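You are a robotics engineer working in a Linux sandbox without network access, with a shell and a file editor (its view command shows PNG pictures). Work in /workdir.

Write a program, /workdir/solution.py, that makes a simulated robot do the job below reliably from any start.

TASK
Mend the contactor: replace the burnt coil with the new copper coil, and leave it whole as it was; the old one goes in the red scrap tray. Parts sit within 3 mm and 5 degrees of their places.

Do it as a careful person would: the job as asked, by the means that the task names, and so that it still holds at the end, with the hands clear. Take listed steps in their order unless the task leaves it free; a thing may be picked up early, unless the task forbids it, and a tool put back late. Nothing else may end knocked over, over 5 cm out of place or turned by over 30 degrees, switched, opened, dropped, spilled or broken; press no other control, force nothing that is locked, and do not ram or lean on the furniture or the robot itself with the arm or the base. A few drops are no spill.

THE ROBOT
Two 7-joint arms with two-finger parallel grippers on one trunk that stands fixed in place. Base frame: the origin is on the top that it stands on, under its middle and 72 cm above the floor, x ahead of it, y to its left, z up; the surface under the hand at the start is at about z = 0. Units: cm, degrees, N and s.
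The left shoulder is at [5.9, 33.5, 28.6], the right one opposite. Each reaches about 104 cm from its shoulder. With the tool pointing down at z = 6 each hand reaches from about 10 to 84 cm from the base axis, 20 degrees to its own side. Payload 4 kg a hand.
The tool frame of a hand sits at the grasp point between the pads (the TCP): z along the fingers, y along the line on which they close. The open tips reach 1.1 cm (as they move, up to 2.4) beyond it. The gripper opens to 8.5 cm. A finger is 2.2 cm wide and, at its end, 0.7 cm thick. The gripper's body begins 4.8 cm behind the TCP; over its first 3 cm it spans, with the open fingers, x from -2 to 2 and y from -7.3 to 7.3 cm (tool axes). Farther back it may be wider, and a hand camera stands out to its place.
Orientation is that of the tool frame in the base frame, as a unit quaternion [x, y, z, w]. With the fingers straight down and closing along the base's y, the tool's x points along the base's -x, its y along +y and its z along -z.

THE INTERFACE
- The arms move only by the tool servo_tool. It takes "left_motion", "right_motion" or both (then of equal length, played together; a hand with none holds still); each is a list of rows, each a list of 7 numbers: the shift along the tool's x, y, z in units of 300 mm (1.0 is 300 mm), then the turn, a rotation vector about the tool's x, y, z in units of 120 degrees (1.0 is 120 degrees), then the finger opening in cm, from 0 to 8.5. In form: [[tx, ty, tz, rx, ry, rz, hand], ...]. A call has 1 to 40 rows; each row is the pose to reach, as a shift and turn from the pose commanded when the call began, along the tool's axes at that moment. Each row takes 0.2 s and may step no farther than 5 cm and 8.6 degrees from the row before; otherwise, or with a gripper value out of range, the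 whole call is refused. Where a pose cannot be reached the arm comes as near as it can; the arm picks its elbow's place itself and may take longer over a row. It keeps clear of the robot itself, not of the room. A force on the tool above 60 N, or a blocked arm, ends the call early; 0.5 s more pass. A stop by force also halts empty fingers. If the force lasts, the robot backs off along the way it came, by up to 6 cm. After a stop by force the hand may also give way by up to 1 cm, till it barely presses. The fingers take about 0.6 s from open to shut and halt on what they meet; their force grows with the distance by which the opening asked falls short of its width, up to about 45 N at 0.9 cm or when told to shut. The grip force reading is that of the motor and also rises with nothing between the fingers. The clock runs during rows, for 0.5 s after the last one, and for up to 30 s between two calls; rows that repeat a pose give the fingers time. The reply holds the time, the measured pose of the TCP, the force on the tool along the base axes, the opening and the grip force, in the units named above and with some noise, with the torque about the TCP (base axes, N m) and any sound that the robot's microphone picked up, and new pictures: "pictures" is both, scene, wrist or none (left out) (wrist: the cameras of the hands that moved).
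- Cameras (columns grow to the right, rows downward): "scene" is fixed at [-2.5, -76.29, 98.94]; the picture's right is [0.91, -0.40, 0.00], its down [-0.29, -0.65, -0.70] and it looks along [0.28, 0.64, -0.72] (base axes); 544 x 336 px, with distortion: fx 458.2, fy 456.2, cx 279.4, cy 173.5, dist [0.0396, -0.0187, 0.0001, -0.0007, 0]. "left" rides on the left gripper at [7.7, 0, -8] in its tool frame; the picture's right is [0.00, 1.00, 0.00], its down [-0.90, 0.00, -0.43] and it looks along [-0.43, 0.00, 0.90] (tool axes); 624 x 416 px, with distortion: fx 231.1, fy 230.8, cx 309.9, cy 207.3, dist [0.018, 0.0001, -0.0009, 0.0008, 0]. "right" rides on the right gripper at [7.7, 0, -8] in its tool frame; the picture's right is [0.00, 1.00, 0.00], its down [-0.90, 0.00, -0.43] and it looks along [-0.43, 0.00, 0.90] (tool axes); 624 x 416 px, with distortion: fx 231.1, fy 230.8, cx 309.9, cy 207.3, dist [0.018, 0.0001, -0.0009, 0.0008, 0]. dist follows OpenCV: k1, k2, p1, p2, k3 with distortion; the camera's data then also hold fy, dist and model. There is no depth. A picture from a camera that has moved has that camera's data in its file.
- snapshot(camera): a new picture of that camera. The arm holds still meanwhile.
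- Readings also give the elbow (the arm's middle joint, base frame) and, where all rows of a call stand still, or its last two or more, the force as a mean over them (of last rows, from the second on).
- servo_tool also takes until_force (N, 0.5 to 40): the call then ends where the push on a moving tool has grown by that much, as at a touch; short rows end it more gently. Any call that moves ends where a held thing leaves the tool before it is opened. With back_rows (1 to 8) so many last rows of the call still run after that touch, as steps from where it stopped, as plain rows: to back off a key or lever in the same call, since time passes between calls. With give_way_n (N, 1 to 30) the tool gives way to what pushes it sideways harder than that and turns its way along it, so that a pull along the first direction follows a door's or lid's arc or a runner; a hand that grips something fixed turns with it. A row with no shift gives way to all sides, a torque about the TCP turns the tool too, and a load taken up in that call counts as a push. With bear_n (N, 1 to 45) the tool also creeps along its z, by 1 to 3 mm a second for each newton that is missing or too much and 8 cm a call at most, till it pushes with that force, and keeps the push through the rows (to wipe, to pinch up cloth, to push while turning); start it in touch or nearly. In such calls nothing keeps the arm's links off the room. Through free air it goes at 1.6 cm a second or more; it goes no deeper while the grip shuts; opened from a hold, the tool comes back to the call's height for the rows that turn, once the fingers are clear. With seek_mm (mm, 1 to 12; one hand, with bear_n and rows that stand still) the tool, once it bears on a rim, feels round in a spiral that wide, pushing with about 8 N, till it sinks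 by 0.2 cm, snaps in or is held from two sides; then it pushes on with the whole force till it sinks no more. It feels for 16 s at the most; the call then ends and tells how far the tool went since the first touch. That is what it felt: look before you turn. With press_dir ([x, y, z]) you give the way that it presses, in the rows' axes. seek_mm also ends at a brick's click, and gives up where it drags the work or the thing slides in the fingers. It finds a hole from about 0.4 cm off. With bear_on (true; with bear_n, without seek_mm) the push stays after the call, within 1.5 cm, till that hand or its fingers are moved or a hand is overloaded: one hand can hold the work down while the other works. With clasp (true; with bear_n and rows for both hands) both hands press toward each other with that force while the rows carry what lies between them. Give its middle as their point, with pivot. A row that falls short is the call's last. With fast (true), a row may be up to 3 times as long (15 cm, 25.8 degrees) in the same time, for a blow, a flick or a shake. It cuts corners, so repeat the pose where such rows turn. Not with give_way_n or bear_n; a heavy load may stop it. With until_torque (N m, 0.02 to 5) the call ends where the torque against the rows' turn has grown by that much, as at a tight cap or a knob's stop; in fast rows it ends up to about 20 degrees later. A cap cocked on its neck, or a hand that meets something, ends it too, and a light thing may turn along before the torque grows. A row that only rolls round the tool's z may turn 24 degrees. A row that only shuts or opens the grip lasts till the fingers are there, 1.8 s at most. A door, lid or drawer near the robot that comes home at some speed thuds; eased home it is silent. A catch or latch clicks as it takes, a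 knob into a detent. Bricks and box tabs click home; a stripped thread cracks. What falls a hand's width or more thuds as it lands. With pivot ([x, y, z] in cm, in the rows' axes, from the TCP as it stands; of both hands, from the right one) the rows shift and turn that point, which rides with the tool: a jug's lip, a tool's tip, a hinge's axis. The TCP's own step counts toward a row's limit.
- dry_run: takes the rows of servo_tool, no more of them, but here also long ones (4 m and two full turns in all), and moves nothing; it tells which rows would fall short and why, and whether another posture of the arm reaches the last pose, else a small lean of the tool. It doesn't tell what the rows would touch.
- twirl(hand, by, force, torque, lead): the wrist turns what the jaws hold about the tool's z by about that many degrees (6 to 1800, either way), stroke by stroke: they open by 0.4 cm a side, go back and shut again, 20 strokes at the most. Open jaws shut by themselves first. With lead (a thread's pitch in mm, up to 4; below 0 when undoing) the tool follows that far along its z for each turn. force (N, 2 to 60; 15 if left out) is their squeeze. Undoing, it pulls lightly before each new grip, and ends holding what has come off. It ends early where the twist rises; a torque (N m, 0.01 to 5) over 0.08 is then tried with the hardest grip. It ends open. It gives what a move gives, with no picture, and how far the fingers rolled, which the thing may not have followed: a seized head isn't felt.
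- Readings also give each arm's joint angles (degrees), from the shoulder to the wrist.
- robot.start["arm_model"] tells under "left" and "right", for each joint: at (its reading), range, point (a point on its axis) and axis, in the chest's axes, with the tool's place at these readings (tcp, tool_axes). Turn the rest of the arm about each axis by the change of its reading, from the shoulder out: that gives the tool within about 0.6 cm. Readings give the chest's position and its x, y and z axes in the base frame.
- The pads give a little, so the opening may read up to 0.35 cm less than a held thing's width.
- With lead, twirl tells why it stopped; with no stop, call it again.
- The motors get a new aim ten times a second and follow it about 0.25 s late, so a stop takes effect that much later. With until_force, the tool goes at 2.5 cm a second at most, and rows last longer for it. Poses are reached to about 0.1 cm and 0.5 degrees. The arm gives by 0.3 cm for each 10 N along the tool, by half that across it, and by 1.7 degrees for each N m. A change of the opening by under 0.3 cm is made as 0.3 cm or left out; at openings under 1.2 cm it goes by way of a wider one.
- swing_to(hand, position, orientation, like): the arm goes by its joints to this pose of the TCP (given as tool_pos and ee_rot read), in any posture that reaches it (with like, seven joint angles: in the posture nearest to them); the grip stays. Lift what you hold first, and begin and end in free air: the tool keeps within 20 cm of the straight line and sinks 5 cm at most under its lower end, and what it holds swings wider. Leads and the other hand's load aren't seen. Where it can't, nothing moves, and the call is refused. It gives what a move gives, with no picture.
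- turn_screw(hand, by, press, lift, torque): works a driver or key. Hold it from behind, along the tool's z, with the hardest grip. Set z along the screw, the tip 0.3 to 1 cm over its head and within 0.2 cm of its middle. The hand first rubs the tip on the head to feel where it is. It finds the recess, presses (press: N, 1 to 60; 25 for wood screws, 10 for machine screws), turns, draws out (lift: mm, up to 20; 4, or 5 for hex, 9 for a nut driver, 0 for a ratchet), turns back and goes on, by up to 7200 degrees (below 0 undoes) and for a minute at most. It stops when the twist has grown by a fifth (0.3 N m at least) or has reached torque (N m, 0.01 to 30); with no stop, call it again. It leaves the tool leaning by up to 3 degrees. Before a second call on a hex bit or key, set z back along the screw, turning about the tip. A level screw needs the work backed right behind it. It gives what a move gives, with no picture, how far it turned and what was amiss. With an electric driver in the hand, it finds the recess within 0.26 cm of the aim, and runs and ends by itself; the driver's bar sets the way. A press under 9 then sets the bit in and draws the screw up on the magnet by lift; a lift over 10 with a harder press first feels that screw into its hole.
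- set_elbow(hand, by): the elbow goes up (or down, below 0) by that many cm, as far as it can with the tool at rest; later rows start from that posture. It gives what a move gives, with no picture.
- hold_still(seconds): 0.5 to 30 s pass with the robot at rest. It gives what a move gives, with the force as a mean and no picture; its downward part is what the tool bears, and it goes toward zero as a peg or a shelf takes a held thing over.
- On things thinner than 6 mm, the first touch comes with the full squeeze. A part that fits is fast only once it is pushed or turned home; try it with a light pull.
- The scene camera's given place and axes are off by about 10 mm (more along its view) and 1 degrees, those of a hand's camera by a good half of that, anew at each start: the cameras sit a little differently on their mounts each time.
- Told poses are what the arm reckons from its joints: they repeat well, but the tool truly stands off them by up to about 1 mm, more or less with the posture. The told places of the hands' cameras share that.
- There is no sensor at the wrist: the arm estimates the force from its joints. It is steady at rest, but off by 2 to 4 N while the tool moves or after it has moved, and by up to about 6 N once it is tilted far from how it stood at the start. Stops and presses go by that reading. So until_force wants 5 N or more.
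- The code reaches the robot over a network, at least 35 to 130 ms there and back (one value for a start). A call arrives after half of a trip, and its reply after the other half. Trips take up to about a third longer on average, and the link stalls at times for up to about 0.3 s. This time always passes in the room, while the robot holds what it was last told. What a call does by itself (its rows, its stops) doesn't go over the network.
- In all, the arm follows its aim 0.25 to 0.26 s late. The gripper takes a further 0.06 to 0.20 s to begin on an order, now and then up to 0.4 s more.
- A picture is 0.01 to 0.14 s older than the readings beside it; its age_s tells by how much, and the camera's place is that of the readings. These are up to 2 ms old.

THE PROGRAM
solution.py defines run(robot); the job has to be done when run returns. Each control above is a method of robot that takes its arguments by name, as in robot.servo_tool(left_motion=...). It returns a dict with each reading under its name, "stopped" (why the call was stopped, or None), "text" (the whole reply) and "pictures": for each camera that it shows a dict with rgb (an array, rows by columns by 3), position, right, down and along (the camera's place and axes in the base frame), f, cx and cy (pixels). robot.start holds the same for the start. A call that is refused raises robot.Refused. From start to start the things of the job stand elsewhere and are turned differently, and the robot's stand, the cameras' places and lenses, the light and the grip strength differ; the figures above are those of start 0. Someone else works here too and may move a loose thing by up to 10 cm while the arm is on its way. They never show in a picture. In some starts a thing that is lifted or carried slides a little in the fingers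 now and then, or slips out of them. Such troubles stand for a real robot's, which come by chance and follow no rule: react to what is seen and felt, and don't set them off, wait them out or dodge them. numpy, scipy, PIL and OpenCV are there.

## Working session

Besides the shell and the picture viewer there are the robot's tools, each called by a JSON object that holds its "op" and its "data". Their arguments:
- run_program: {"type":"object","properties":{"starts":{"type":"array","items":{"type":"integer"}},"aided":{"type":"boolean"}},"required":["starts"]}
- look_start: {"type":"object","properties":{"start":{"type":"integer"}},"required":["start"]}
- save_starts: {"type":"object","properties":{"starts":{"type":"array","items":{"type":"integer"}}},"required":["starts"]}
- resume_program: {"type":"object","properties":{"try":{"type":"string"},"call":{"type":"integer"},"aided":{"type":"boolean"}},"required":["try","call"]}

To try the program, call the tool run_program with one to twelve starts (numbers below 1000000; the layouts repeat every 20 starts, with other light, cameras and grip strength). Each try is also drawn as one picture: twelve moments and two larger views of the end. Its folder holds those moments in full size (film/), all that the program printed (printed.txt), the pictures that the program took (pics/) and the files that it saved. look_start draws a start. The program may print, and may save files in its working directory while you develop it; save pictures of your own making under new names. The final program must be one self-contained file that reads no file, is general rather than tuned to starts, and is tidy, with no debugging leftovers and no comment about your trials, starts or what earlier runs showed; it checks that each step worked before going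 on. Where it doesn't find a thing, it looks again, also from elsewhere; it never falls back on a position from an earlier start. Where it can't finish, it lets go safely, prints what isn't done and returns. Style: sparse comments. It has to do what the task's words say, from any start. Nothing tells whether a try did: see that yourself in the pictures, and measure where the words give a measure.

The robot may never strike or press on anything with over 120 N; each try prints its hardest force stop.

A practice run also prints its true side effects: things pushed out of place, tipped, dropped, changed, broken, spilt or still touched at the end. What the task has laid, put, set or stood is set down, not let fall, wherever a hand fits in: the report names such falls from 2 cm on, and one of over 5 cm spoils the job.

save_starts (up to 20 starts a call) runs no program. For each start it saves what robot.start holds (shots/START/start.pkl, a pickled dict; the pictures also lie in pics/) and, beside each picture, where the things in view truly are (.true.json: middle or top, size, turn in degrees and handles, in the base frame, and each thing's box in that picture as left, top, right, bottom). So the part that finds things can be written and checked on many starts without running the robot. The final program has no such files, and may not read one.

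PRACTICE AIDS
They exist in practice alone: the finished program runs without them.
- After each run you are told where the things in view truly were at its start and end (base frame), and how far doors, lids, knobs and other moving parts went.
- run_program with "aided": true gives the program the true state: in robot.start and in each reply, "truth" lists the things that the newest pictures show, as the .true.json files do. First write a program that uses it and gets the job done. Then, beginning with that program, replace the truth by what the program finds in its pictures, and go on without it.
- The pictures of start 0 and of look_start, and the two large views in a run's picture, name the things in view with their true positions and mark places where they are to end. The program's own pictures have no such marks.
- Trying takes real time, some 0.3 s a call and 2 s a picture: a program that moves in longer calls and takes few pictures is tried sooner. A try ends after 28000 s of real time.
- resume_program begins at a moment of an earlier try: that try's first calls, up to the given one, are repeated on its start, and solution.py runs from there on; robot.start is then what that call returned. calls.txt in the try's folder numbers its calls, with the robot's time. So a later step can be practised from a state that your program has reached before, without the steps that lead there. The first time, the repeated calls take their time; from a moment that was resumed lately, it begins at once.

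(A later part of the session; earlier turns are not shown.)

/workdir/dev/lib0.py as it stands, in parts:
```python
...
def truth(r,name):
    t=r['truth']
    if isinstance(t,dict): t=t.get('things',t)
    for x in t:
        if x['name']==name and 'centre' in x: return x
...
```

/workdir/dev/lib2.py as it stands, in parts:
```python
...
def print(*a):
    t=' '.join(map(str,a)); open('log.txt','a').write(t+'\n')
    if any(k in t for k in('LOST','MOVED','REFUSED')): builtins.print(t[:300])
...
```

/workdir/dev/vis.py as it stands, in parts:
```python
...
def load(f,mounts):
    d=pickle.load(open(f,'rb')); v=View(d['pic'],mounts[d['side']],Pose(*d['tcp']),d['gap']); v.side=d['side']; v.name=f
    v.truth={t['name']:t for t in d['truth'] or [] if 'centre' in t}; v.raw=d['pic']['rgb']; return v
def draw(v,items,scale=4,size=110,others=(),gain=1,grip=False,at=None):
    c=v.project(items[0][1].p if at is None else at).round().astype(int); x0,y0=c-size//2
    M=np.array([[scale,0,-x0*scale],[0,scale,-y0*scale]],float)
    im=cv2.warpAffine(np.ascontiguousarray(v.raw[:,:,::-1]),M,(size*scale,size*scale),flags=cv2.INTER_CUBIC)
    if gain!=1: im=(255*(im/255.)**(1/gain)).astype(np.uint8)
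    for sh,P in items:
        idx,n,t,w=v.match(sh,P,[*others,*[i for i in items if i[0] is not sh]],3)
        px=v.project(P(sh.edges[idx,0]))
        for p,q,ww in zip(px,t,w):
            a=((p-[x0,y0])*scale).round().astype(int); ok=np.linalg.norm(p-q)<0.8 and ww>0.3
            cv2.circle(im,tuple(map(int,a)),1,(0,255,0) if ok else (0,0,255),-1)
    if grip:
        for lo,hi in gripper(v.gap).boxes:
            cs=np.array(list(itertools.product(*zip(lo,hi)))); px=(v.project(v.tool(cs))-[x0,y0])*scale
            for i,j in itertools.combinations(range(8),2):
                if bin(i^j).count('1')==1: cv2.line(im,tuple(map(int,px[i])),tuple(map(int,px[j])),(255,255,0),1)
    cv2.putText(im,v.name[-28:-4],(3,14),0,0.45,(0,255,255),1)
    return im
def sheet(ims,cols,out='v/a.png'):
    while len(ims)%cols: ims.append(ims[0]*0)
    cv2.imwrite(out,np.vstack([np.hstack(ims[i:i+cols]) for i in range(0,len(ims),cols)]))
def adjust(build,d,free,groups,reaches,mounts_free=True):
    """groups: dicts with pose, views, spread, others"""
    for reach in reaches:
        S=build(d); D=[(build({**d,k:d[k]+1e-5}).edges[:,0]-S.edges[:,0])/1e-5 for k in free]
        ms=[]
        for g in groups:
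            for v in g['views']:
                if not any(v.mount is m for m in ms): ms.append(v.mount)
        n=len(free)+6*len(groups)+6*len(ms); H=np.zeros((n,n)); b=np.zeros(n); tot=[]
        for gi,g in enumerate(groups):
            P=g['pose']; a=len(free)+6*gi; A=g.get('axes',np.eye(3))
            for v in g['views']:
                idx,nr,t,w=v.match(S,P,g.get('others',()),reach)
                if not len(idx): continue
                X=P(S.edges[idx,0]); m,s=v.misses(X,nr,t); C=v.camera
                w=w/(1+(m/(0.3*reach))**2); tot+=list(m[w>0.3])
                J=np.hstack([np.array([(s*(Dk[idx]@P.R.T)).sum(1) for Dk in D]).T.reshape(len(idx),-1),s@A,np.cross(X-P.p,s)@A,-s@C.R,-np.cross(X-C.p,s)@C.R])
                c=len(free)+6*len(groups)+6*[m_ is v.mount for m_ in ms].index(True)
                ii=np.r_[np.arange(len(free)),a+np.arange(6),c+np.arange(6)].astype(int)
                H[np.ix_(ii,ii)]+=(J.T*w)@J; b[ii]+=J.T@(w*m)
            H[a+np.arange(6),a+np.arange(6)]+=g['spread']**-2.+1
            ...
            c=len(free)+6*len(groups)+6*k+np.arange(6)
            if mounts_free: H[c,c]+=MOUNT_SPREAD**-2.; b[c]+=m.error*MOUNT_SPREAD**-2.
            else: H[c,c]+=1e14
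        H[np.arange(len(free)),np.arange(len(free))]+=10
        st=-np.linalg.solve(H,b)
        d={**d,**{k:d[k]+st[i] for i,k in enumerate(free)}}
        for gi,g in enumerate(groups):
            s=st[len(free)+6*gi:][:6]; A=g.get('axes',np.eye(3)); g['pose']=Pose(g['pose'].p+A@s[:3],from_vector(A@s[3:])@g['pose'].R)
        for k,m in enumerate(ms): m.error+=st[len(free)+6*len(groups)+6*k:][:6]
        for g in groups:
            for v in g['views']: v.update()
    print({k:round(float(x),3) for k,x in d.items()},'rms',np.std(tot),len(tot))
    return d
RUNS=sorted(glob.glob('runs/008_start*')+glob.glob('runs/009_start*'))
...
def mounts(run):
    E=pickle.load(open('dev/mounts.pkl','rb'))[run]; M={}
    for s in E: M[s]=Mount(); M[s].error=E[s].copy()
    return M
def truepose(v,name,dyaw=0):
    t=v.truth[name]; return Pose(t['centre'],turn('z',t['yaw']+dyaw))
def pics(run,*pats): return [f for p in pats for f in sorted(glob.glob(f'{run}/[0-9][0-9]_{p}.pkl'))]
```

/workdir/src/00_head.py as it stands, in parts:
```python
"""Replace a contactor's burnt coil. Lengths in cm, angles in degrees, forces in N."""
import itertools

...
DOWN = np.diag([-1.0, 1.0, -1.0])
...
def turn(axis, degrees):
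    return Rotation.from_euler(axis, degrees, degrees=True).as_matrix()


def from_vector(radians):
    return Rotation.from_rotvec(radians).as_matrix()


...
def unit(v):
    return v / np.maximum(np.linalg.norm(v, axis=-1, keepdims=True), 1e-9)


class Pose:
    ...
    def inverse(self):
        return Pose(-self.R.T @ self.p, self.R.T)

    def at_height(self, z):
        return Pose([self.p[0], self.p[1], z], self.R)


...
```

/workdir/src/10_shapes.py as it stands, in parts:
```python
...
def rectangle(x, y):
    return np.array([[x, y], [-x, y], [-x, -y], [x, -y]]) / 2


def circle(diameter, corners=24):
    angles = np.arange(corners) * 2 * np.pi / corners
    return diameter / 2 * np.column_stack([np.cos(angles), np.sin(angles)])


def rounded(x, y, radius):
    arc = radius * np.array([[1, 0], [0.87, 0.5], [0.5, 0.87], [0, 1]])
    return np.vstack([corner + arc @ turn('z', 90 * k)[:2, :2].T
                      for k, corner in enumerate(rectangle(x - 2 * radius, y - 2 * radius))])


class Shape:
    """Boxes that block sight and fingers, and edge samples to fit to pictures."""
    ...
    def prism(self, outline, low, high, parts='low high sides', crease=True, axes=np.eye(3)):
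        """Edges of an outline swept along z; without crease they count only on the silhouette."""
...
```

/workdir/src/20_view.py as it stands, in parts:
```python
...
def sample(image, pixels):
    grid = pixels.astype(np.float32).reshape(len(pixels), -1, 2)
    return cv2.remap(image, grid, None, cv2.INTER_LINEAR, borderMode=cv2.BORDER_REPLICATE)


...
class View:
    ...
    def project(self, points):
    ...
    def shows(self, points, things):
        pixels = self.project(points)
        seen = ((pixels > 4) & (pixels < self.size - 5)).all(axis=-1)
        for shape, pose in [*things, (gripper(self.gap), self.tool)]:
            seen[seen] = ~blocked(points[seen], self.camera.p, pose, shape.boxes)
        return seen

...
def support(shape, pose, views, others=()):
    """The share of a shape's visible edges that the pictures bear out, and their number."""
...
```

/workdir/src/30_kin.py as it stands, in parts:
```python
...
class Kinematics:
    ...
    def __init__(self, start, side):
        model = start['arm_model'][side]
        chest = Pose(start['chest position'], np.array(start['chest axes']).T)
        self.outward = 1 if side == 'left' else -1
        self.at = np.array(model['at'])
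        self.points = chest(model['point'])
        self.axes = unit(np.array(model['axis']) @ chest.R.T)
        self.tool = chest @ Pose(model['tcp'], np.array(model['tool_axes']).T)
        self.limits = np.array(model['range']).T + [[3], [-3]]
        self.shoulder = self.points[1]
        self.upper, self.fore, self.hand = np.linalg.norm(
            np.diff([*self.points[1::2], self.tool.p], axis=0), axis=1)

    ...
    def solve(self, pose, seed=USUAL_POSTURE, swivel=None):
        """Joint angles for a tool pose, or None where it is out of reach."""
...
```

View /workdir/v/a.png

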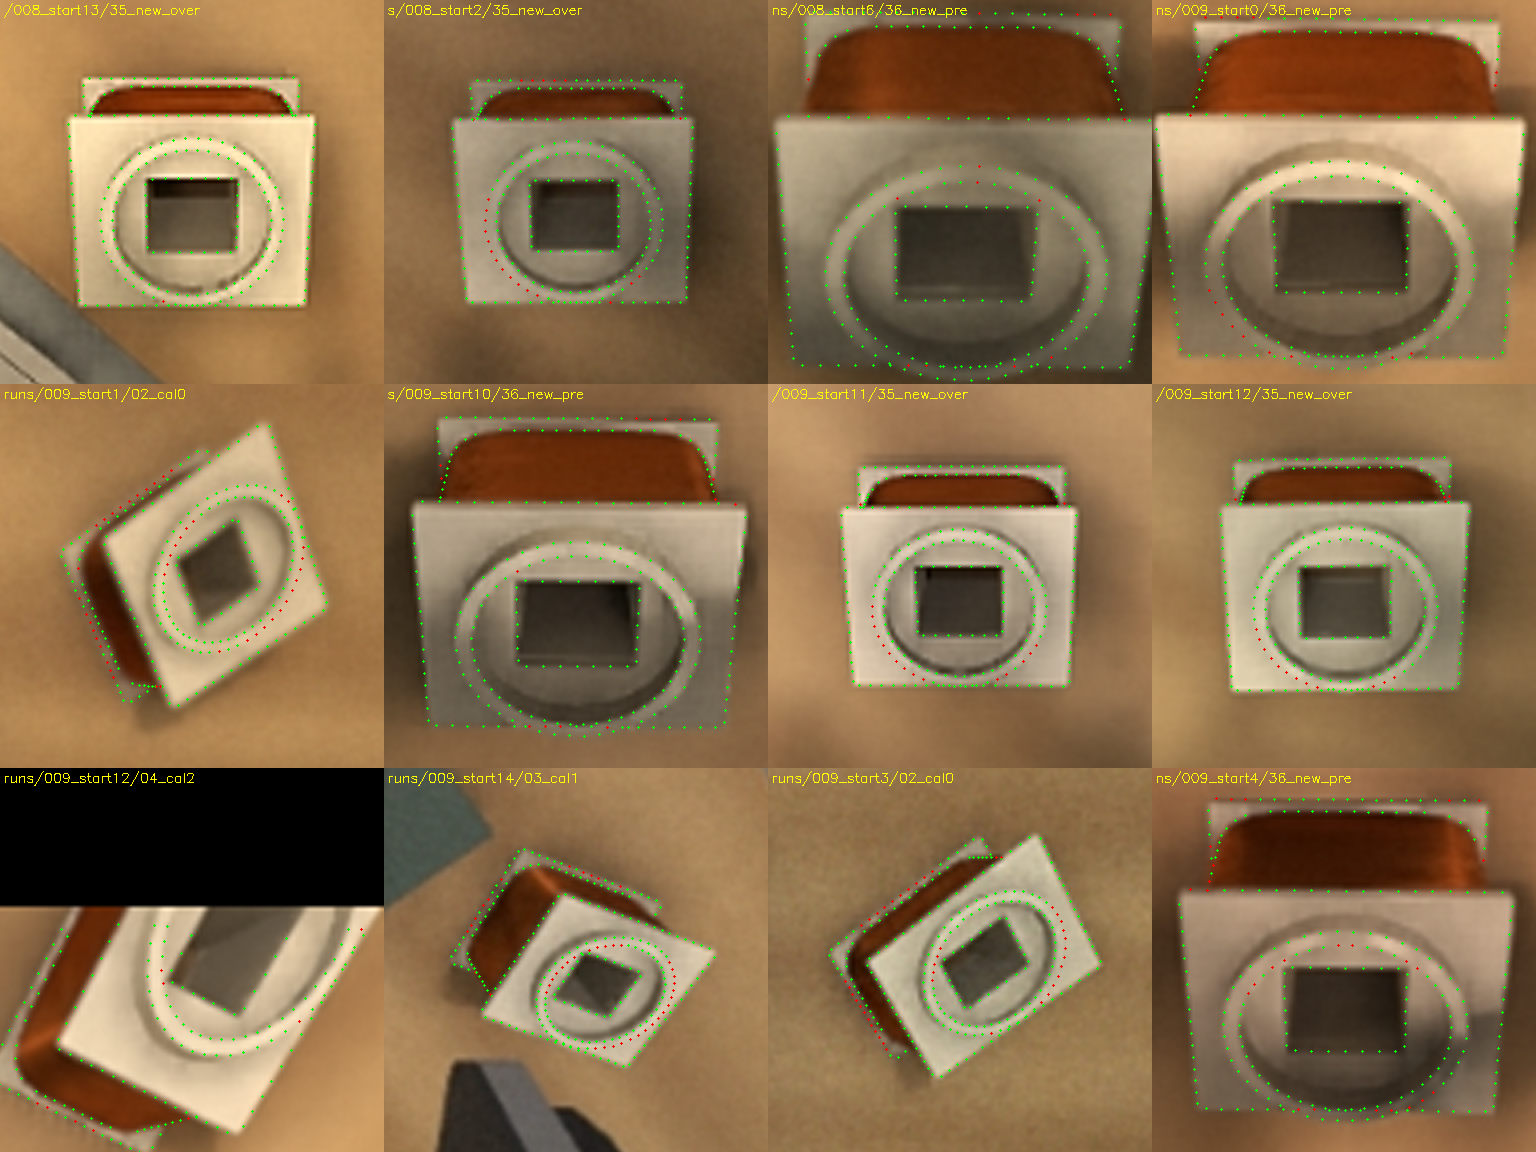

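```bash
cd /workdir && cat > dev/g3.py <<'E'
exec(open('dev/vis.py').read())
def spring(d):
    s=Shape(0.5)
    s.prism(circle(d['ro'],32),-d['h'],d['h'],'low high',crease=False).prism(circle(d['ri'],32)[::-1],-d['hi'],d['hi'],'low high',crease=False)
    s.spacing=0.27; s.prism(circle(d['rs'],32),-0.9,0.9,'sides',crease=False)
    return s
def tray(d):
    s=Shape(0.53)
    s.prism(rounded(d['x'],d['y'],d['r']),0,d['h'],'high',crease=False).prism(rounded(d['bx'],d['by'],d['br']),0,d['h'],'low',crease=False)
    return s
def base(d):
    s=Shape(0.33); s.prism(rectangle(12.4,15),0,1.64,crease=False).box(12.4,15,0,1.64)
    s.prism(rectangle(d['fx'],d['fy']),1.64,d['fh'],crease=False).box(d['fx'],d['fy'],0,d['fh'])
    s.prism(rectangle(d['bx'],d['by']),d['fh'],d['bh'],'high sides',crease=False).box(d['bx'],d['by'],0,d['bh'])
    s.prism(rectangle(d['cx'],d['cy']),0,d['ch'],'high')
    for k in(-1,1): s.prism(rectangle(d['lx'],d['cy'])+[k*d['l0'],0],0,d['ch'],'high')
    return s
ims=[]
for build,d,name,dy,pats,sc,sz in [(spring,dict(ro=2.8,ri=2.4,h=1.,hi=1.,rs=2.8),'return spring',0,('spring_left','spring2_over','spring2_pre'),5,72),
   (tray,dict(x=10,y=13,r=0.7,h=2.2,bx=9.5,by=12.5,br=0.6),'red scrap tray',90,('survey','cal0','new_left','end','head_over'),2,180),
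   (base,dict(fx=9.4,fy=5.5,fh=2.1,bx=7.6,by=5.6,bh=3.65,cx=1.4,cy=1.6,ch=4.7,lx=0.7,l0=2.5),'contactor base',90,('burnt_up','new_there','new_low'),2,180)]:
    G=[];S=build(d)
    for run in RUNS:
        M=mounts(run)
        for f in pics(run,*pats):
            v=load(f,M)
            if name not in v.truth: continue
            P=truepose(v,name,dy)
            if build is spring and abs(P.p[2]-1.9)>0.05: continue
            if build is not spring: P=P.at_height(0.9)
            oth=[(Shape().box(3.8,4.4,-1.6,1.6),v.tool@Pose([0,0,2.3]))] if build is base else []
            Q=fit(S,P,[v],oth,reaches=(4,3,2)); s,n=support(S,Q,[v],oth)
            if n>50 and s>0.4: G.append(dict(pose=Q,views=[v],spread=RESTING,true=P,others=oth))
    print(len(G))
    d=adjust(build,d,[k for k in d],G,(4,4,3,3,3,2,2,2,1.5,1.5,1.5,1.5),False)
    S=build(d)
    e=np.array([g['pose'].p-g['true'].p for g in G]); print(e.mean(0),e.std(0),np.mean([support(S,g['pose'],g['views'])[0] for g in G]))
    ims+=[draw(g['views'][0],[(S,g['pose'])],sc,sz,g['others']) for g in G[1::len(G)//4][:4]]
sheet(ims,4)
E
python dev/g3.py
```

```text
36
{'ro': 2.656, 'ri': 2.463, 'h': 0.919, 'hi': 0.884, 'rs': 2.684} rms 0.32551757485793575 2123
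[0.008 0.059 0.   ] [0.072 0.064 0.001] 0.6726067989859055
92
{'x': 10.067, 'y': 13.124, 'r': 0.843, 'h': 1.971, 'bx': 9.789, 'by': 12.784, 'br': 0.595} rms 0.23343052132418288 6563
[ 0.092 -0.151  0.   ] [0.1   0.122 0.002] 0.7911250002497949
42
{'fx': 9.224, 'fy': 5.548, 'fh': 2.793, 'bx': 7.582, 'by': 5.645, 'bh': 3.659, 'cx': 1.391, 'cy': 1.485, 'ch': 4.607, 'lx': 0.729, 'l0': 2.54} rms 0.24388262865480173 8450
[-0.014 -0.018  0.01 ] [0.071 0.072 0.004] 0.6456381058398487
```

View /workdir/v/a.png

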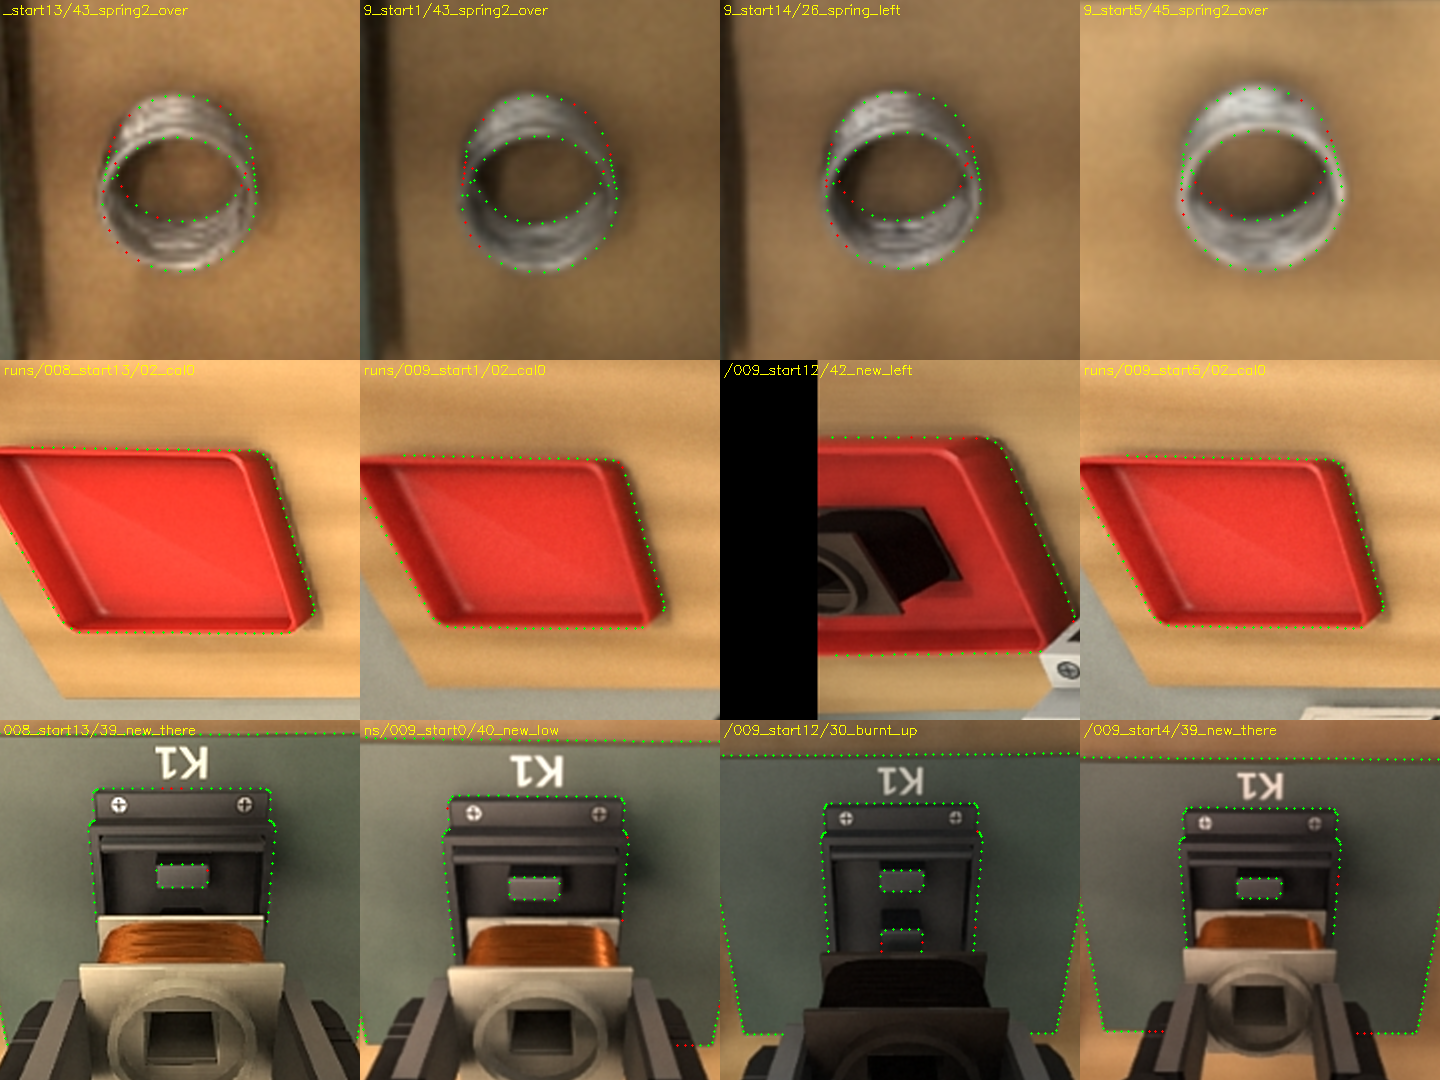

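```bash
cd /workdir && cat > dev/c1.py <<'E'
exec(open('dev/vis.py').read())
rng=np.random.default_rng(0)
def grid(x,y,z,n=60): return np.column_stack([rng.uniform(*x,n),rng.uniform(*y,n),rng.uniform(*z,n)])
def chroma(c):
    l=np.log(c+6); return np.stack([l[...,0]-l[...,1],l[...,1]-l[...,2],l[...,1]],-1)
out={}
for run in RUNS:
  M=mounts(run); v0=load(pics(run,'cal0')[0],M); B=Pose(v0.truth['contactor base']['centre']).at_height(0.9)
  for f in pics(run,'cal[03]','head_over','spring_over','burnt_over','new_over','new_pre','spring2_over','spring_left','burnt_left','head2_over','head_left'):
    v=load(f,M); T=[]; pts={}
    def add(name,P,X): pts.setdefault(name,[]).append(P(X))
    T.append((Shape().box(12.4,15,0,1.6).box(9.3,5.6,0,4.7),B)); add('green',B,grid((-5.8,5.8),(3.2,7.1),(1.65,1.65))*np.column_stack([np.ones(60),rng.choice([-1,1],60),np.ones(60)]))
    add('dark',B,grid((-4.5,-4),(-1.2,1.2),(4.71,4.71))+[0,0,-1.9])
    add('wood',B,grid((-8,12),(-35,35),(0,0),300))
    for n,t in v.truth.items():
        if t['tilt']>3: continue
        P=truepose(v,n,90)
        if 'head' in n: T.append((Shape().box(7.8,5.8,-3.4,3.4),P)); add('grey',P,grid((-1.9,1.9),(1.3,2.6),(3.41,3.41))); add('grey',P,grid((-3.91,-3.91),(-2.4,2.4),(-3,0))); add('blue',P,grid((-.3,.3),(-.7,.7),(3.41,3.41)))
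        if 'coil' in n:
            T.append((Shape().box(3.6,4.6,-1.6,1.2),P)); a,b=('cream','copper') if 'new' in n else ('brown','char')
            add(a,P,grid((-1.6,1.6),(1.6,2),(1.21,1.21)))
            for k in(-1,1): add(b,P,grid((k*1.81,)*2,(-1.5,1.5),(-1.2,-0.2)))
        if 'spring' in n:
            T.append((Shape().box(2.8,2.8,-1,0.85),P)); a=rng.uniform(0,7,60); add('steel',P,np.column_stack([1.28*np.cos(a),1.28*np.sin(a),0.9+0*a]))
        if 'tray' in n: T.append((Shape().box(10.5,13.5,-1.1,1),P)); add('red',P,grid((-4,4),(4,6),(1.01,1.01)))
    col={}
    for n,X in pts.items():
        X=np.vstack(X); ok=v.shows(X,T) if n!='dark' else v.shows(X,T[1:])
        if ok.sum()>8: col[n]=chroma(sample(v.rgb,v.project(X[ok]))[:,0])
    if 'wood' not in col: continue
    w=np.median(col['wood'],0); out.setdefault('WOODREF',[]).append(w[None])
    for n in col: out.setdefault(n,[]).append(col[n]-w)
for n,a in out.items():
    a=np.vstack(a); q=np.percentile(a,[3,16,50,84,97],axis=0).T.round(2); print('%-8s'%n,len(a),*q)
E
python dev/c1.py
```

```text
WOODREF  206 [0.23 0.24 0.26 0.3  0.32] [0.36 0.39 0.41 0.45 0.49] [4.63 4.75 4.87 5.   5.11]
green    7916 [-0.35 -0.33 -0.3  -0.28 -0.26] [-0.31 -0.3  -0.28 -0.27 -0.25] [-0.69 -0.52 -0.31 -0.17 -0.07]
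dark     10137 [-0.24 -0.22 -0.2  -0.19 -0.17] [-0.42 -0.4  -0.38 -0.36 -0.35] [-1.49 -1.13 -0.75 -0.56 -0.43]
wood     26801 [-0.03 -0.02  0.    0.02  0.04] [-0.07 -0.03  0.    0.02  0.04] [-0.37 -0.14  0.    0.12  0.22]
cream    9415 [-0.21 -0.18 -0.17 -0.16 -0.13] [-0.27 -0.26 -0.24 -0.22 -0.17] [-0.31  0.09  0.34  0.43  0.52]
copper   8694 [-0.03  0.24  0.44  0.52  0.61] [-0.19  0.09  0.52  0.7   0.86] [-1.55 -1.15 -0.87 -0.51 -0.17]
grey     18265 [-0.23 -0.22 -0.21 -0.15 -0.1 ] [-0.36 -0.35 -0.33 -0.27 -0.21] [-0.24 -0.06  0.11  0.39  0.54]
blue     9332 [-0.75 -0.72 -0.64 -0.58 -0.42] [-0.97 -0.95 -0.93 -0.88 -0.73] [-0.7  -0.61 -0.32 -0.23 -0.17]
red      7849 [0.67 0.9  1.04 1.09 1.32] [-0.3  -0.27 -0.24 -0.21 -0.18] [-1.64 -1.01 -0.89 -0.81 -0.69]
steel    5821 [-0.27 -0.23 -0.18 -0.11 -0.06] [-0.38 -0.36 -0.31 -0.23 -0.14] [-0.59 -0.32 -0.07  0.17  0.32]
brown    4171 [-0.11 -0.1  -0.07 -0.04 -0.01] [-0.31 -0.28 -0.26 -0.23 -0.21] [-1.14 -1.03 -0.88 -0.76 -0.55]
```

```bash
cd /workdir && cat > src/10_shapes.py <<'E'


# ---------------------------------------------------------------- shapes of the things

# Mean and spread of log(red/green), log(green/blue) and log(green), relative to the board's wood.
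COLOURS = {
    'wood': ([0.0, 0.0, -0.1], [0.05, 0.08, 0.45]),
    'green': ([-0.31, -0.28, -0.45], [0.04, 0.05, 0.35]),
    'dark': ([-0.21, -0.37, -1.4], [0.05, 0.06, 0.55]),
    'pale': ([-0.18, -0.29, 0.1], [0.06, 0.08, 0.35]),
    'copper': ([0.4, 0.45, -0.9], [0.17, 0.3, 0.5]),
    'burnt': ([-0.06, -0.26, -1.4], [0.06, 0.06, 0.55]),
    'red': ([1.0, -0.22, -1.0], [0.3, 0.1, 0.5]),
    'blue': ([-0.62, -0.9, -0.4], [0.15, 0.15, 0.4]),
}
WOOD = np.array([0.26, 0.41, 4.87])
BOARD_TOP = 0.9
PLATE_TOP = 1.64


def rectangle(x, y):
    return np.array([[x, y], [-x, y], [-x, -y], [x, -y]]) / 2


def circle(diameter, corners=28):
    angles = np.arange(corners) * 2 * np.pi / corners
    return diameter / 2 * np.column_stack([np.cos(angles), np.sin(angles)])


def rounded(x, y, radius):
    arc = radius * np.array([[1, 0], [0.87, 0.5], [0.5, 0.87], [0, 1]])
    return np.vstack([corner + arc @ turn('z', 90 * k)[:2, :2].T
                      for k, corner in enumerate(rectangle(x - 2 * radius, y - 2 * radius))])


def lattice(*ticks):
    return np.array(list(itertools.product(*ticks)), float)


class Shape:
    """Boxes that block sight and fingers, with samples of the edges and of the coloured skin."""

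    def __init__(self, spacing=0.3, opaque=True):
        self.spacing, self.opaque = spacing, opaque
        self.boxes = np.zeros((0, 2, 3))
        self.edges = np.zeros((0, 4, 3))
        self.creases = np.zeros(0, bool)
        self.skin = np.zeros((0, 2, 3))
        self.colours = np.zeros(0, int)

    @property
    def size(self):
        return np.ptp(self.boxes, axis=(0, 1))

    def paint(self, points, normal, colour):
        self.skin = np.concatenate([self.skin, [[point, normal] for point in points]])
        self.colours = np.r_[self.colours, [list(COLOURS).index(colour)] * len(points)]
        return self

    def box(self, x, y, low, high, colour=None, at=(0, 0)):
        corners = np.array([[-x / 2, -y / 2, low], [x / 2, y / 2, high]]) + [*at, 0]
        self.boxes = np.concatenate([self.boxes, [corners]])
        counts = np.round((corners[1] - corners[0]) / (2.5 * self.spacing)).astype(int)
        for axis, end in itertools.product(range(3), (0, 1)) if colour else ():
            ticks = [a + (b - a) * (np.arange(n) + 0.5) / max(n, 1) for a, b, n in zip(*corners, counts)]
            ticks[axis] = [corners[end, axis]]
            if all(len(row) for row in ticks):
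                self.paint(lattice(*ticks), (2 * end - 1) * np.eye(3)[axis], colour)
        return self

    def edge(self, a, b, face, other, crease):
        count = max(1, round(np.linalg.norm(b - a) / self.spacing))
        rows = [[a + (b - a) * (k + 0.5) / count, (b - a) / count, face, other] for k in range(count)]
        self.edges = np.concatenate([self.edges, rows])
        self.creases = np.r_[self.creases, [crease] * count]

    def prism(self, outline, low, high, parts='low high sides', crease=False, axes=np.eye(3)):
        """Edges of an outline swept along z; without crease they count only on the silhouette."""
        points = np.column_stack([outline, np.zeros(len(outline))]) @ axes.T
        up = axes[:, 2]
        faces = unit(np.cross(np.roll(points, -1, axis=0) - points, up))
        for k, (a, b) in enumerate(zip(points, np.roll(points, -1, axis=0))):
            if 'low' in parts:
                self.edge(a + low * up, b + low * up, faces[k], -up, crease)
            if 'high' in parts:
                self.edge(a + high * up, b + high * up, faces[k], up, crease)
            if 'sides' in parts:
                self.edge(a + low * up, a + high * up, faces[k], faces[k - 1], crease)
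        return self


def base_shape():
    shape = Shape(0.4).box(12.4, 15.0, 0, PLATE_TOP, 'green').prism(rectangle(12.42, 15.02), 0, PLATE_TOP)
    shape.box(9.2, 5.55, PLATE_TOP, 2.8, 'dark').prism(rectangle(9.22, 5.56), PLATE_TOP, 2.8)
    shape.box(7.6, 5.6, 2.8, 3.65, 'dark').prism(rectangle(7.6, 5.63), 2.8, 3.65, 'high sides')
    for x, width in ((-2.54, 0.73), (0, 1.39), (2.54, 0.73)):
        shape.box(width, 1.5, 3.65, 4.62, at=(x, 0))
        shape.prism(rectangle(width, 1.5) + [x, 0], 0, 4.62, 'high', crease=True)
    return shape.box(0.2, 4.9, 3.65, 4.7, at=(-3.3, 0)).box(0.2, 4.9, 3.65, 4.7, at=(3.3, 0))


def head_shape(shape, z=0.0):
    half = np.array([[3.81, -3.4], [3.81, 1.6], [2.09, 1.6], [2.09, 3.2]])
    profile = np.vstack([half, half[::-1] * [-1, 1]]) + [0, z]
    shape.box(7.6, 5.6, z - 3.4, z + 1.6, 'pale').box(4.18, 5.6, z + 1.6, z + 3.2, 'pale')
    shape.prism(profile, -2.8, 2.8, crease=True, axes=turn('x', 90))
    shape.box(0.94, 1.77, z + 3.2, z + 3.38, 'blue')
    return shape.prism(rectangle(0.94, 1.77), z + 3.2, z + 3.38, 'low high')


def coil_shape(flange, winding):
    shape = Shape(0.25)
    for low in (-1.6, 1.02):
        shape.box(3.8, 4.4, low, low + 0.16, flange).prism(rectangle(3.81, 4.41), low, low + 0.16, 'low high')
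    shape.box(3.55, 3.0, -1.44, 1.02, winding).box(2.4, 4.2, -1.44, 1.02, winding)
    shape.prism(rounded(3.55, 4.2, 0.78), -1.44, 1.02, 'low sides')
    shape.prism(rectangle(1.5, 1.7)[::-1], -1.6, 1.18, 'low high', crease=True)
    shape.prism(circle(3.37), 0, 1.6, 'high', crease=True)
    return shape.prism(circle(2.93)[::-1], 0, 1.6, 'high', crease=True)


def spring_shape():
    shape = Shape(0.25, opaque=False).box(2.7, 2.7, -1, 1)
    shape.prism(circle(2.67), -0.92, 0.92).prism(circle(2.46)[::-1], -0.89, 0.89, 'low high')
    return shape.paint([[*point, z] for point in circle(2.56, 12) for z in (-0.7, 0, 0.7)], [0, 0, 0], 'pale')


def tray_shape():
    shape = Shape(0.5).box(9.4, 12.4, 0, 0.4, 'red')
    for side in (-1, 1):
        shape.box(0.5, 12.0, 0, 2.0, 'red', at=(4.65 * side, 0)).box(9.0, 0.5, 0, 2.0, 'red', at=(0, 6.15 * side))
    return shape.prism(rounded(10.07, 13.1, 0.85), 0, 1.97, 'high').prism(rounded(9.85, 12.85, 0.6), 0, 2, 'low')


def fingertip(gap):
    """How far the fingers reach beyond the TCP."""
    return np.sqrt(5.715 ** 2 - (gap / 2 - 0.49) ** 2) - 3.2


def gripper(gap, whole=False):
    tip, shape = fingertip(gap), Shape()
    for side in (-1, 1):
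        shape.box(2.2, 0.7, tip - 3.8, tip, at=(0, side * (gap / 2 + 0.35)))
        shape.box(2.0, 1.0, tip - 5.5, tip - 2.6, at=(0, side * (gap / 2 + 1.1)))
        shape.box(3.9, 3.4, tip - 7.5, tip - 4.0, at=(0, side * (gap / 2 + 1.6)))
    shape.box(4.0, 13.0, -10.0, -5.5)
    if whole:
        shape.box(8.0, 8.0, -16, -7.5).box(11.0, 11.0, -36, -16).box(7.0, 5.0, -12, -6.5, at=(7, 0))
    return shape


BASE, HEAD = base_shape(), head_shape(Shape(0.35))
CONTACTOR = head_shape(base_shape(), 7.05)
NEW_COIL, BURNT_COIL = coil_shape('pale', 'copper'), coil_shape('burnt', 'burnt')
SPRING, TRAY = spring_shape(), tray_shape()
BOARD = Shape(1.5).box(26.0, 74.0, -BOARD_TOP, 0, 'wood').prism(rectangle(26.0, 74.0), -BOARD_TOP, 0, 'low high')
E
cat > src/20_view.py <<'E'


# ---------------------------------------------------------------- pictures

DIRECTIONS = 8


def blocked(points, eye, shape, pose):
    """Which of the points a thing hides from the eye."""
    back = pose.inverse()
    start = back(points)[:, None]
    ray = back(eye) - start
    ray[np.abs(ray) < 1e-9] = 1e-9
    a, b = (shape.boxes[:, 0] + 0.025 - start) / ray, (shape.boxes[:, 1] - 0.025 - start) / ray
    enter, leave = np.minimum(a, b).max(axis=2), np.maximum(a, b).min(axis=2)
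    return ((enter < leave) & (leave > 0) & (enter < 1)).any(axis=1)


def sample(image, pixels):
    grid = pixels.astype(np.float32).reshape(len(pixels), -1, 2)
    return cv2.remap(image, grid, None, cv2.INTER_LINEAR, borderMode=cv2.BORDER_REPLICATE)


def edge_strength(slope, brightness):
    return np.clip((slope / np.sqrt(np.maximum(brightness, 0) + 4) - 0.16) / 0.7, 0, 1)


class Mount:
    """How a camera truly sits, as a shift and a turn from its told place."""

    def __init__(self):
        self.error = np.zeros(6)
        self.pose = Pose()

    def correct(self, step):
        self.error = self.error + step
        self.pose = Pose(self.error[:3], from_vector(self.error[3:]))


class View:
    """An undistorted picture from a hand's camera."""

    def __init__(self, picture, mount, tool, gap):
        self.mount, self.fingers = mount, (gripper(gap), tool)
        axes = np.column_stack([picture[name] for name in ('right', 'down', 'along')])
        self.told = Pose(picture['position'], Rotation.from_matrix(axes).as_matrix())
        self.focal = np.array([picture['f'], picture.get('fy', picture['f'])])
        self.centre = np.array([picture['cx'], picture['cy']])
        self.size = np.array(picture['rgb'].shape[1::-1])
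        lens = np.vstack([np.column_stack([np.diag(self.focal), self.centre]), [0, 0, 1]])
        warp = cv2.initUndistortRectifyMap(lens, np.array(picture.get('dist', [0.0] * 5), float), None, lens,
                                           tuple(map(int, self.size)), cv2.CV_32FC1)
        rgb = cv2.remap(picture['rgb'].astype(np.float32), *warp, cv2.INTER_CUBIC, borderMode=cv2.BORDER_REPLICATE)
        self.rgb = np.maximum(cv2.GaussianBlur(rgb, (0, 0), 0.6), 0)
        self.tones = self.rgb @ np.array([[1 / 3, 1.5, 0], [1 / 3, -1.5, 1.2], [1 / 3, 0, -1.2]], np.float32)

    @property
    def camera(self):
        return self.told @ self.mount.pose

    @functools.cached_property
    def maps(self):
        """Per pixel: how well it fits each colour, and how near an edge of each direction runs."""
        logs = np.log(cv2.GaussianBlur(self.rgb, (0, 0), 0.8) + 6)
        tint = logs @ np.array([[1, 0, 0], [-1, 1, 1], [0, -1, 0]], np.float32)
        wooden = (np.abs(tint - WOOD) < [0.12, 0.16, 0.8]).all(axis=2)
        tint -= np.median(tint[wooden], axis=0) if wooden.sum() > 2000 else WOOD
        odds = np.dstack([(1 + (((tint - mean) / spread) ** 2).sum(axis=2) / 8) ** -5.5
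                          for mean, spread in np.array(list(COLOURS.values()), np.float32)])
        colours = odds / (odds.sum(axis=2, keepdims=True) + 1e-4)
        dx, dy = (cv2.Sobel(self.tones, -1, *order, scale=1 / 8) for order in ((1, 0), (0, 1)))
        xx, xy, yy = (dx * dx).sum(axis=2), (dx * dy).sum(axis=2), (dy * dy).sum(axis=2)
        strength = edge_strength(np.sqrt(xx + yy), self.tones[..., 0])
        angle = np.arctan2(2 * xy, xx - yy) / 2
        edges = np.dstack([strength * np.cos(angle - k * np.pi / DIRECTIONS) ** 8 for k in range(DIRECTIONS)])
        edges = cv2.GaussianBlur(cv2.dilate(edges, np.ones((3, 3))), (0, 0), 1.5)
        return np.dstack([colours, edges]).astype(np.float16)

    def project(self, points):
        camera = self.camera
        local = (points - camera.p) @ camera.R
        return local[..., :2] / np.maximum(local[..., 2:], 0.1) * self.focal + self.centre

    def read(self, points, layers):
        """The maps' values at the points; nan outside the picture."""
        pixels = np.rint(self.project(points)).astype(int)
        inside = np.clip(pixels, 0, self.size - 1)
        values = self.maps[inside[..., 1], inside[..., 0], layers].astype(np.float32)
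        return np.where((pixels == inside).all(axis=-1), values, np.nan)

    def shows(self, points, things):
        pixels = self.project(points)
        seen = ((pixels > 4) & (pixels < self.size - 5)).all(axis=-1)
        for shape, pose in [*things, self.fingers]:
            seen[seen] = ~blocked(points[seen], self.camera.p, shape, pose)
        return seen

    def outline(self, shape, pose, others):
        """The visible edge samples: their numbers, their normals in the picture and their lengths."""
        points = pose(shape.edges[:, 0])
        facing = np.einsum('nfk,nk->nf', shape.edges[:, 2:] @ pose.R.T, self.camera.p - points) > 0
        index = np.flatnonzero(facing.any(axis=1) & (shape.creases | ~facing.all(axis=1)))
        index = index[self.shows(points[index], [(shape, pose)] * shape.opaque + list(others))]
        along = self.project(points[index] + shape.edges[index, 1] @ pose.R.T) - self.project(points[index])
        return index, unit(along)[:, ::-1] * [1, -1], np.linalg.norm(along, axis=1)

    def skin(self, shape, pose, others):
        """The visible skin samples: their places, their colours and how squarely they are seen."""
        points, normals = pose(shape.skin[:, 0]), shape.skin[:, 1] @ pose.R.T
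        facing = np.where(normals.any(axis=1), (normals * unit(self.camera.p - points)).sum(axis=1), 1)
        seen = facing > 0.1
        seen[seen] = self.shows(points[seen], [(shape, pose)] * shape.opaque + list(others))
        return points[seen], shape.colours[seen], facing[seen]

    def match(self, shape, pose, others, reach):
        """For the visible edge samples, the likeliest edges of the picture within reach pixels."""
        index, normals, lengths = self.outline(shape, pose, others)
        pixels = self.project(pose(shape.edges[index, 0]))
        if not len(index):
            return index, normals, pixels, lengths, lengths
        steps = np.arange(-reach - 1, reach + 1.01, 0.5)
        lines = pixels[:, None] + steps[:, None] * normals[:, None]
        along = (normals[:, ::-1] * [1, -1])[:, None]
        profile = sum(sample(self.tones, lines + side * along) for side in (-1, 0, 1)) / 3
        slope = np.linalg.norm(profile[:, 2:] - profile[:, :-2], axis=2)
        before, peak, after = slope[:, :-2], slope[:, 1:-1], slope[:, 2:]
        merit = np.sqrt(peak) * ((peak >= before) & (peak > after)) / (1 + 2 * (steps[2:-2] / reach) ** 2)
        best = np.arange(len(index)), merit.argmax(axis=1)
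        bend = np.minimum(before[best] + after[best] - 2 * peak[best], -1e-6)
        offset = steps[2:-2][best[1]] + np.clip(0.25 * (before[best] - after[best]) / bend, -0.25, 0.25)
        strength = edge_strength(peak[best], profile[:, 2:-2, 0][best]) * (merit[best] > 0)
        return index, normals, pixels + offset[:, None] * normals, strength, lengths

    def misses(self, points, normals, targets):
        """Distances of the points from their edges in pixels, and how a shift changes them."""
        camera = self.camera
        local = (points - camera.p) @ camera.R
        scaled = normals * self.focal / local[:, 2:]
        slopes = np.column_stack([scaled, -(scaled * local[:, :2]).sum(axis=1) / local[:, 2]])
        return ((self.project(points) - targets) * normals).sum(axis=1), slopes @ camera.R.T
E
cat > src/25_find.py <<'E'


# ---------------------------------------------------------------- finding things in pictures

# How far a fit may stray from its first guess: shifts in cm, turns in radians.
RESTING = np.array([10, 10, 0.003, 1e-4, 1e-4, 1])
FREE = np.array([10, 10, 10, 1, 1, 1])
MOUNT_SPREAD = np.array([0.5, 0.5, 0.9, 0.012, 0.012, 0.012])


def fit(shape, pose, views, others=(), spread=RESTING, reaches=(7, 5, 3, 2, 1.5), axes=np.eye(3), mount=None):
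    """Moves a shape, and if given the camera's mount, till its edges lie on those in the pictures."""
    count = 12 if mount else 6
    stiffness = np.r_[spread, MOUNT_SPREAD][:count] ** -2.0
    damping = np.tile([1, 1, 1, 4, 4, 4], 2)[:count] * (0.5 if mount else 10)
    moved = np.zeros(6)
    for reach in reaches:
        matches = [view.match(shape, pose, others, reach) for view in views]
        for _ in range(3):
            curvature = np.diag(stiffness + damping)
            pull = stiffness * np.r_[moved, mount.error if mount else []]
            for view, (index, normals, targets, strength, lengths) in zip(views, matches):
                points, camera = pose(shape.edges[index, 0]), view.camera
                miss, slope = view.misses(points, normals, targets)
                rows = np.hstack([slope @ axes, np.cross(points - pose.p, slope) @ axes, -slope @ camera.R,
                                  -np.cross(points - camera.p, slope) @ camera.R])[:, :count]
                weights = strength * np.minimum(lengths / 3, 1) / (1 + (miss / (0.3 * reach)) ** 2)
                curvature += (rows.T * weights) @ rows
                pull += rows.T @ (weights * miss)
            step = -np.linalg.solve(curvature, pull)
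            moved += step[:6]
            pose = Pose(pose.p + axes @ step[:3], from_vector(axes @ step[3:6]) @ pose.R)
            if mount:
                mount.correct(step[6:])
    return pose


class Sighting:
    """A pose, with how far the edges and colours in the pictures bear it out."""

    def __init__(self, shape, pose, views, others=()):
        self.pose, self.length = pose, 1e-6
        hits, area, coloured = 0.0, 1e-6, 0.0
        for view in views:
            index, normals, targets, strength, lengths = view.match(shape, pose, others, 3)
            miss = view.misses(pose(shape.edges[index, 0]), normals, targets)[0]
            hits += lengths @ (strength * np.exp(-miss ** 2))
            self.length += lengths.sum()
            points, colours, facing = view.skin(shape, pose, others)
            coloured += facing @ view.read(points, colours)
            area += facing.sum()
        self.edges, self.colour = hits / self.length, coloured / area
        self.merit = self.length * (self.edges + 0.5 * self.colour - 0.7)


def seeds(shape, places, views, others, count):
    """The places around which the pictures show most of the shape's colours along with edges."""
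    cloud = lattice(*[(-1, 0, 1)] * 3) * 0.3 * shape.size.clip(max=12)
    points = (places[:, None] + cloud).reshape(-1, 3)
    scores = []
    for view in views:
        seen = view.shows(points, others)
        colour, edges = np.zeros((2, len(points)))
        colour[seen] = view.read(points[seen, None], np.unique(shape.colours)).sum(axis=1)
        edges[seen] = view.read(points[seen, None], len(COLOURS) + np.arange(DIRECTIONS)).max(axis=1)
        seen, colour, edges = (values.reshape(len(places), -1).sum(axis=1) for values in (seen, colour, edges))
        scores.append([colour * np.minimum(edges / (seen + 1e-6) / 0.25, 1), seen])
    total, seen = np.sum(scores, axis=0)
    score, found = total / (seen + 0.5 * len(cloud)), []
    while len(found) < count and score.max() > 0.1:
        found.append(places[score.argmax()])
        score[np.linalg.norm(places - found[-1], axis=1) < 0.3 * shape.size.max() + 1.5] = 0
    return found


def sweep(shape, pose, shifts, views, others):
    """The best of the shifted poses by the pictures' coarse maps, with its score."""
    score = np.zeros(len(shifts))
    for view in views:
        index, normals, lengths = view.outline(shape, pose, others)
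        index, normals, lengths = index[::2], normals[::2], 2 * lengths[::2]
        turns = np.rint(np.arctan2(normals[:, 1], normals[:, 0]) / np.pi * DIRECTIONS).astype(int)
        points, colours, facing = view.skin(shape, pose, others)
        values = view.read(np.vstack([pose(shape.edges[index, 0]), points]) + shifts[:, None],
                           np.r_[len(COLOURS) + turns % DIRECTIONS, colours])
        score += np.nan_to_num(values - 0.4) @ np.r_[lengths, facing * lengths.sum() / (facing.sum() + 1e-6)]
    return score.max(), pose + shifts[score.argmax()]


def search(shape, guesses, shifts, views, others=(), spread=RESTING, tries=6):
    """The best sighting that the guessed poses lead to."""
    ranked = sorted((sweep(shape, guess, shifts, views, others) for guess in guesses), key=lambda item: -item[0])
    return max((Sighting(shape, fit(shape, pose, views, others, spread), views, others) for _, pose in ranked[:tries]),
               key=lambda sighting: sighting.merit, default=None)


def shifts_within(across, step=0.4, up=0.0):
    ticks, heights = (step * np.arange(-round(span / step), round(span / step) + 1) for span in (across, up))
    return lattice(ticks, ticks, heights)
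E
sed -i 's/^import itertools/import functools\nimport itertools/' src/00_head.py
python - <<'E'
s=open('/workdir/dev/vis.py').read()
s=s.replace("v.raw=d['pic']['rgb']; return v","v.raw=v.rgb.clip(0,255).astype(np.uint8); v.gap=d['gap']; v.tool=v.fingers[1]; return v")
s=s.replace("idx,n,t,w=v.match(","idx,n,t,w,_=v.match(").replace("idx,nr,t,w=v.match(","idx,nr,t,w,_=v.match(")
s=s.replace("m.error+=st[len(free)+6*len(groups)+6*k:][:6]","m.correct(st[len(free)+6*len(groups)+6*k:][:6])").replace("""        for g in groups:
            for v in g['views']: v.update()
""","").replace("M[s].error=E[s].copy()","M[s].correct(E[s])")
s+='''
def support(S,P,V,o=()):
    s=Sighting(S,P,V,o); return s.edges,s.length/3
PAL=np.array([[90,150,200],[60,130,40],[60,60,60],[255,255,255],[0,120,255],[120,0,120],[0,0,255],[255,0,0]],float)
def labels(v): return (v.maps[...,:8].astype(float)@PAL).clip(0,255).astype(np.uint8)
'''
open('/workdir/dev/vis.py','w').write(s)
E
cat > dev/c2.py <<'E'
exec(open('dev/vis.py').read())
ims=[]
for run,p in [('009_start7','stopped2'),('009_start11','burnt_over'),('009_start0','new_left'),('009_start12','spring_over'),('009_start3','survey'),('009_start9','burnt_there')]:
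    run='runs/'+run; v=load(pics(run,p)[0],mounts(run)); t=time.time(); ims.append(labels(v)[:340,60:560]); print(time.time()-t)
ims+=[draw(v,[(BURNT_COIL,v.tool@Pose([0,0,2.3],DOWN))],1,500,grip=True,gain=1.5)[76:416] for v in [v,load(pics(run,'spring_there')[0],mounts(run)),load(pics(run,'cal0')[0],mounts(run))]]
sheet(ims,3)
E
python dev/c2.py
```

```text
0.3462848663330078
0.2808661460876465
0.3199000358581543
0.33081817626953125
0.2698657512664795
0.3615119457244873
```

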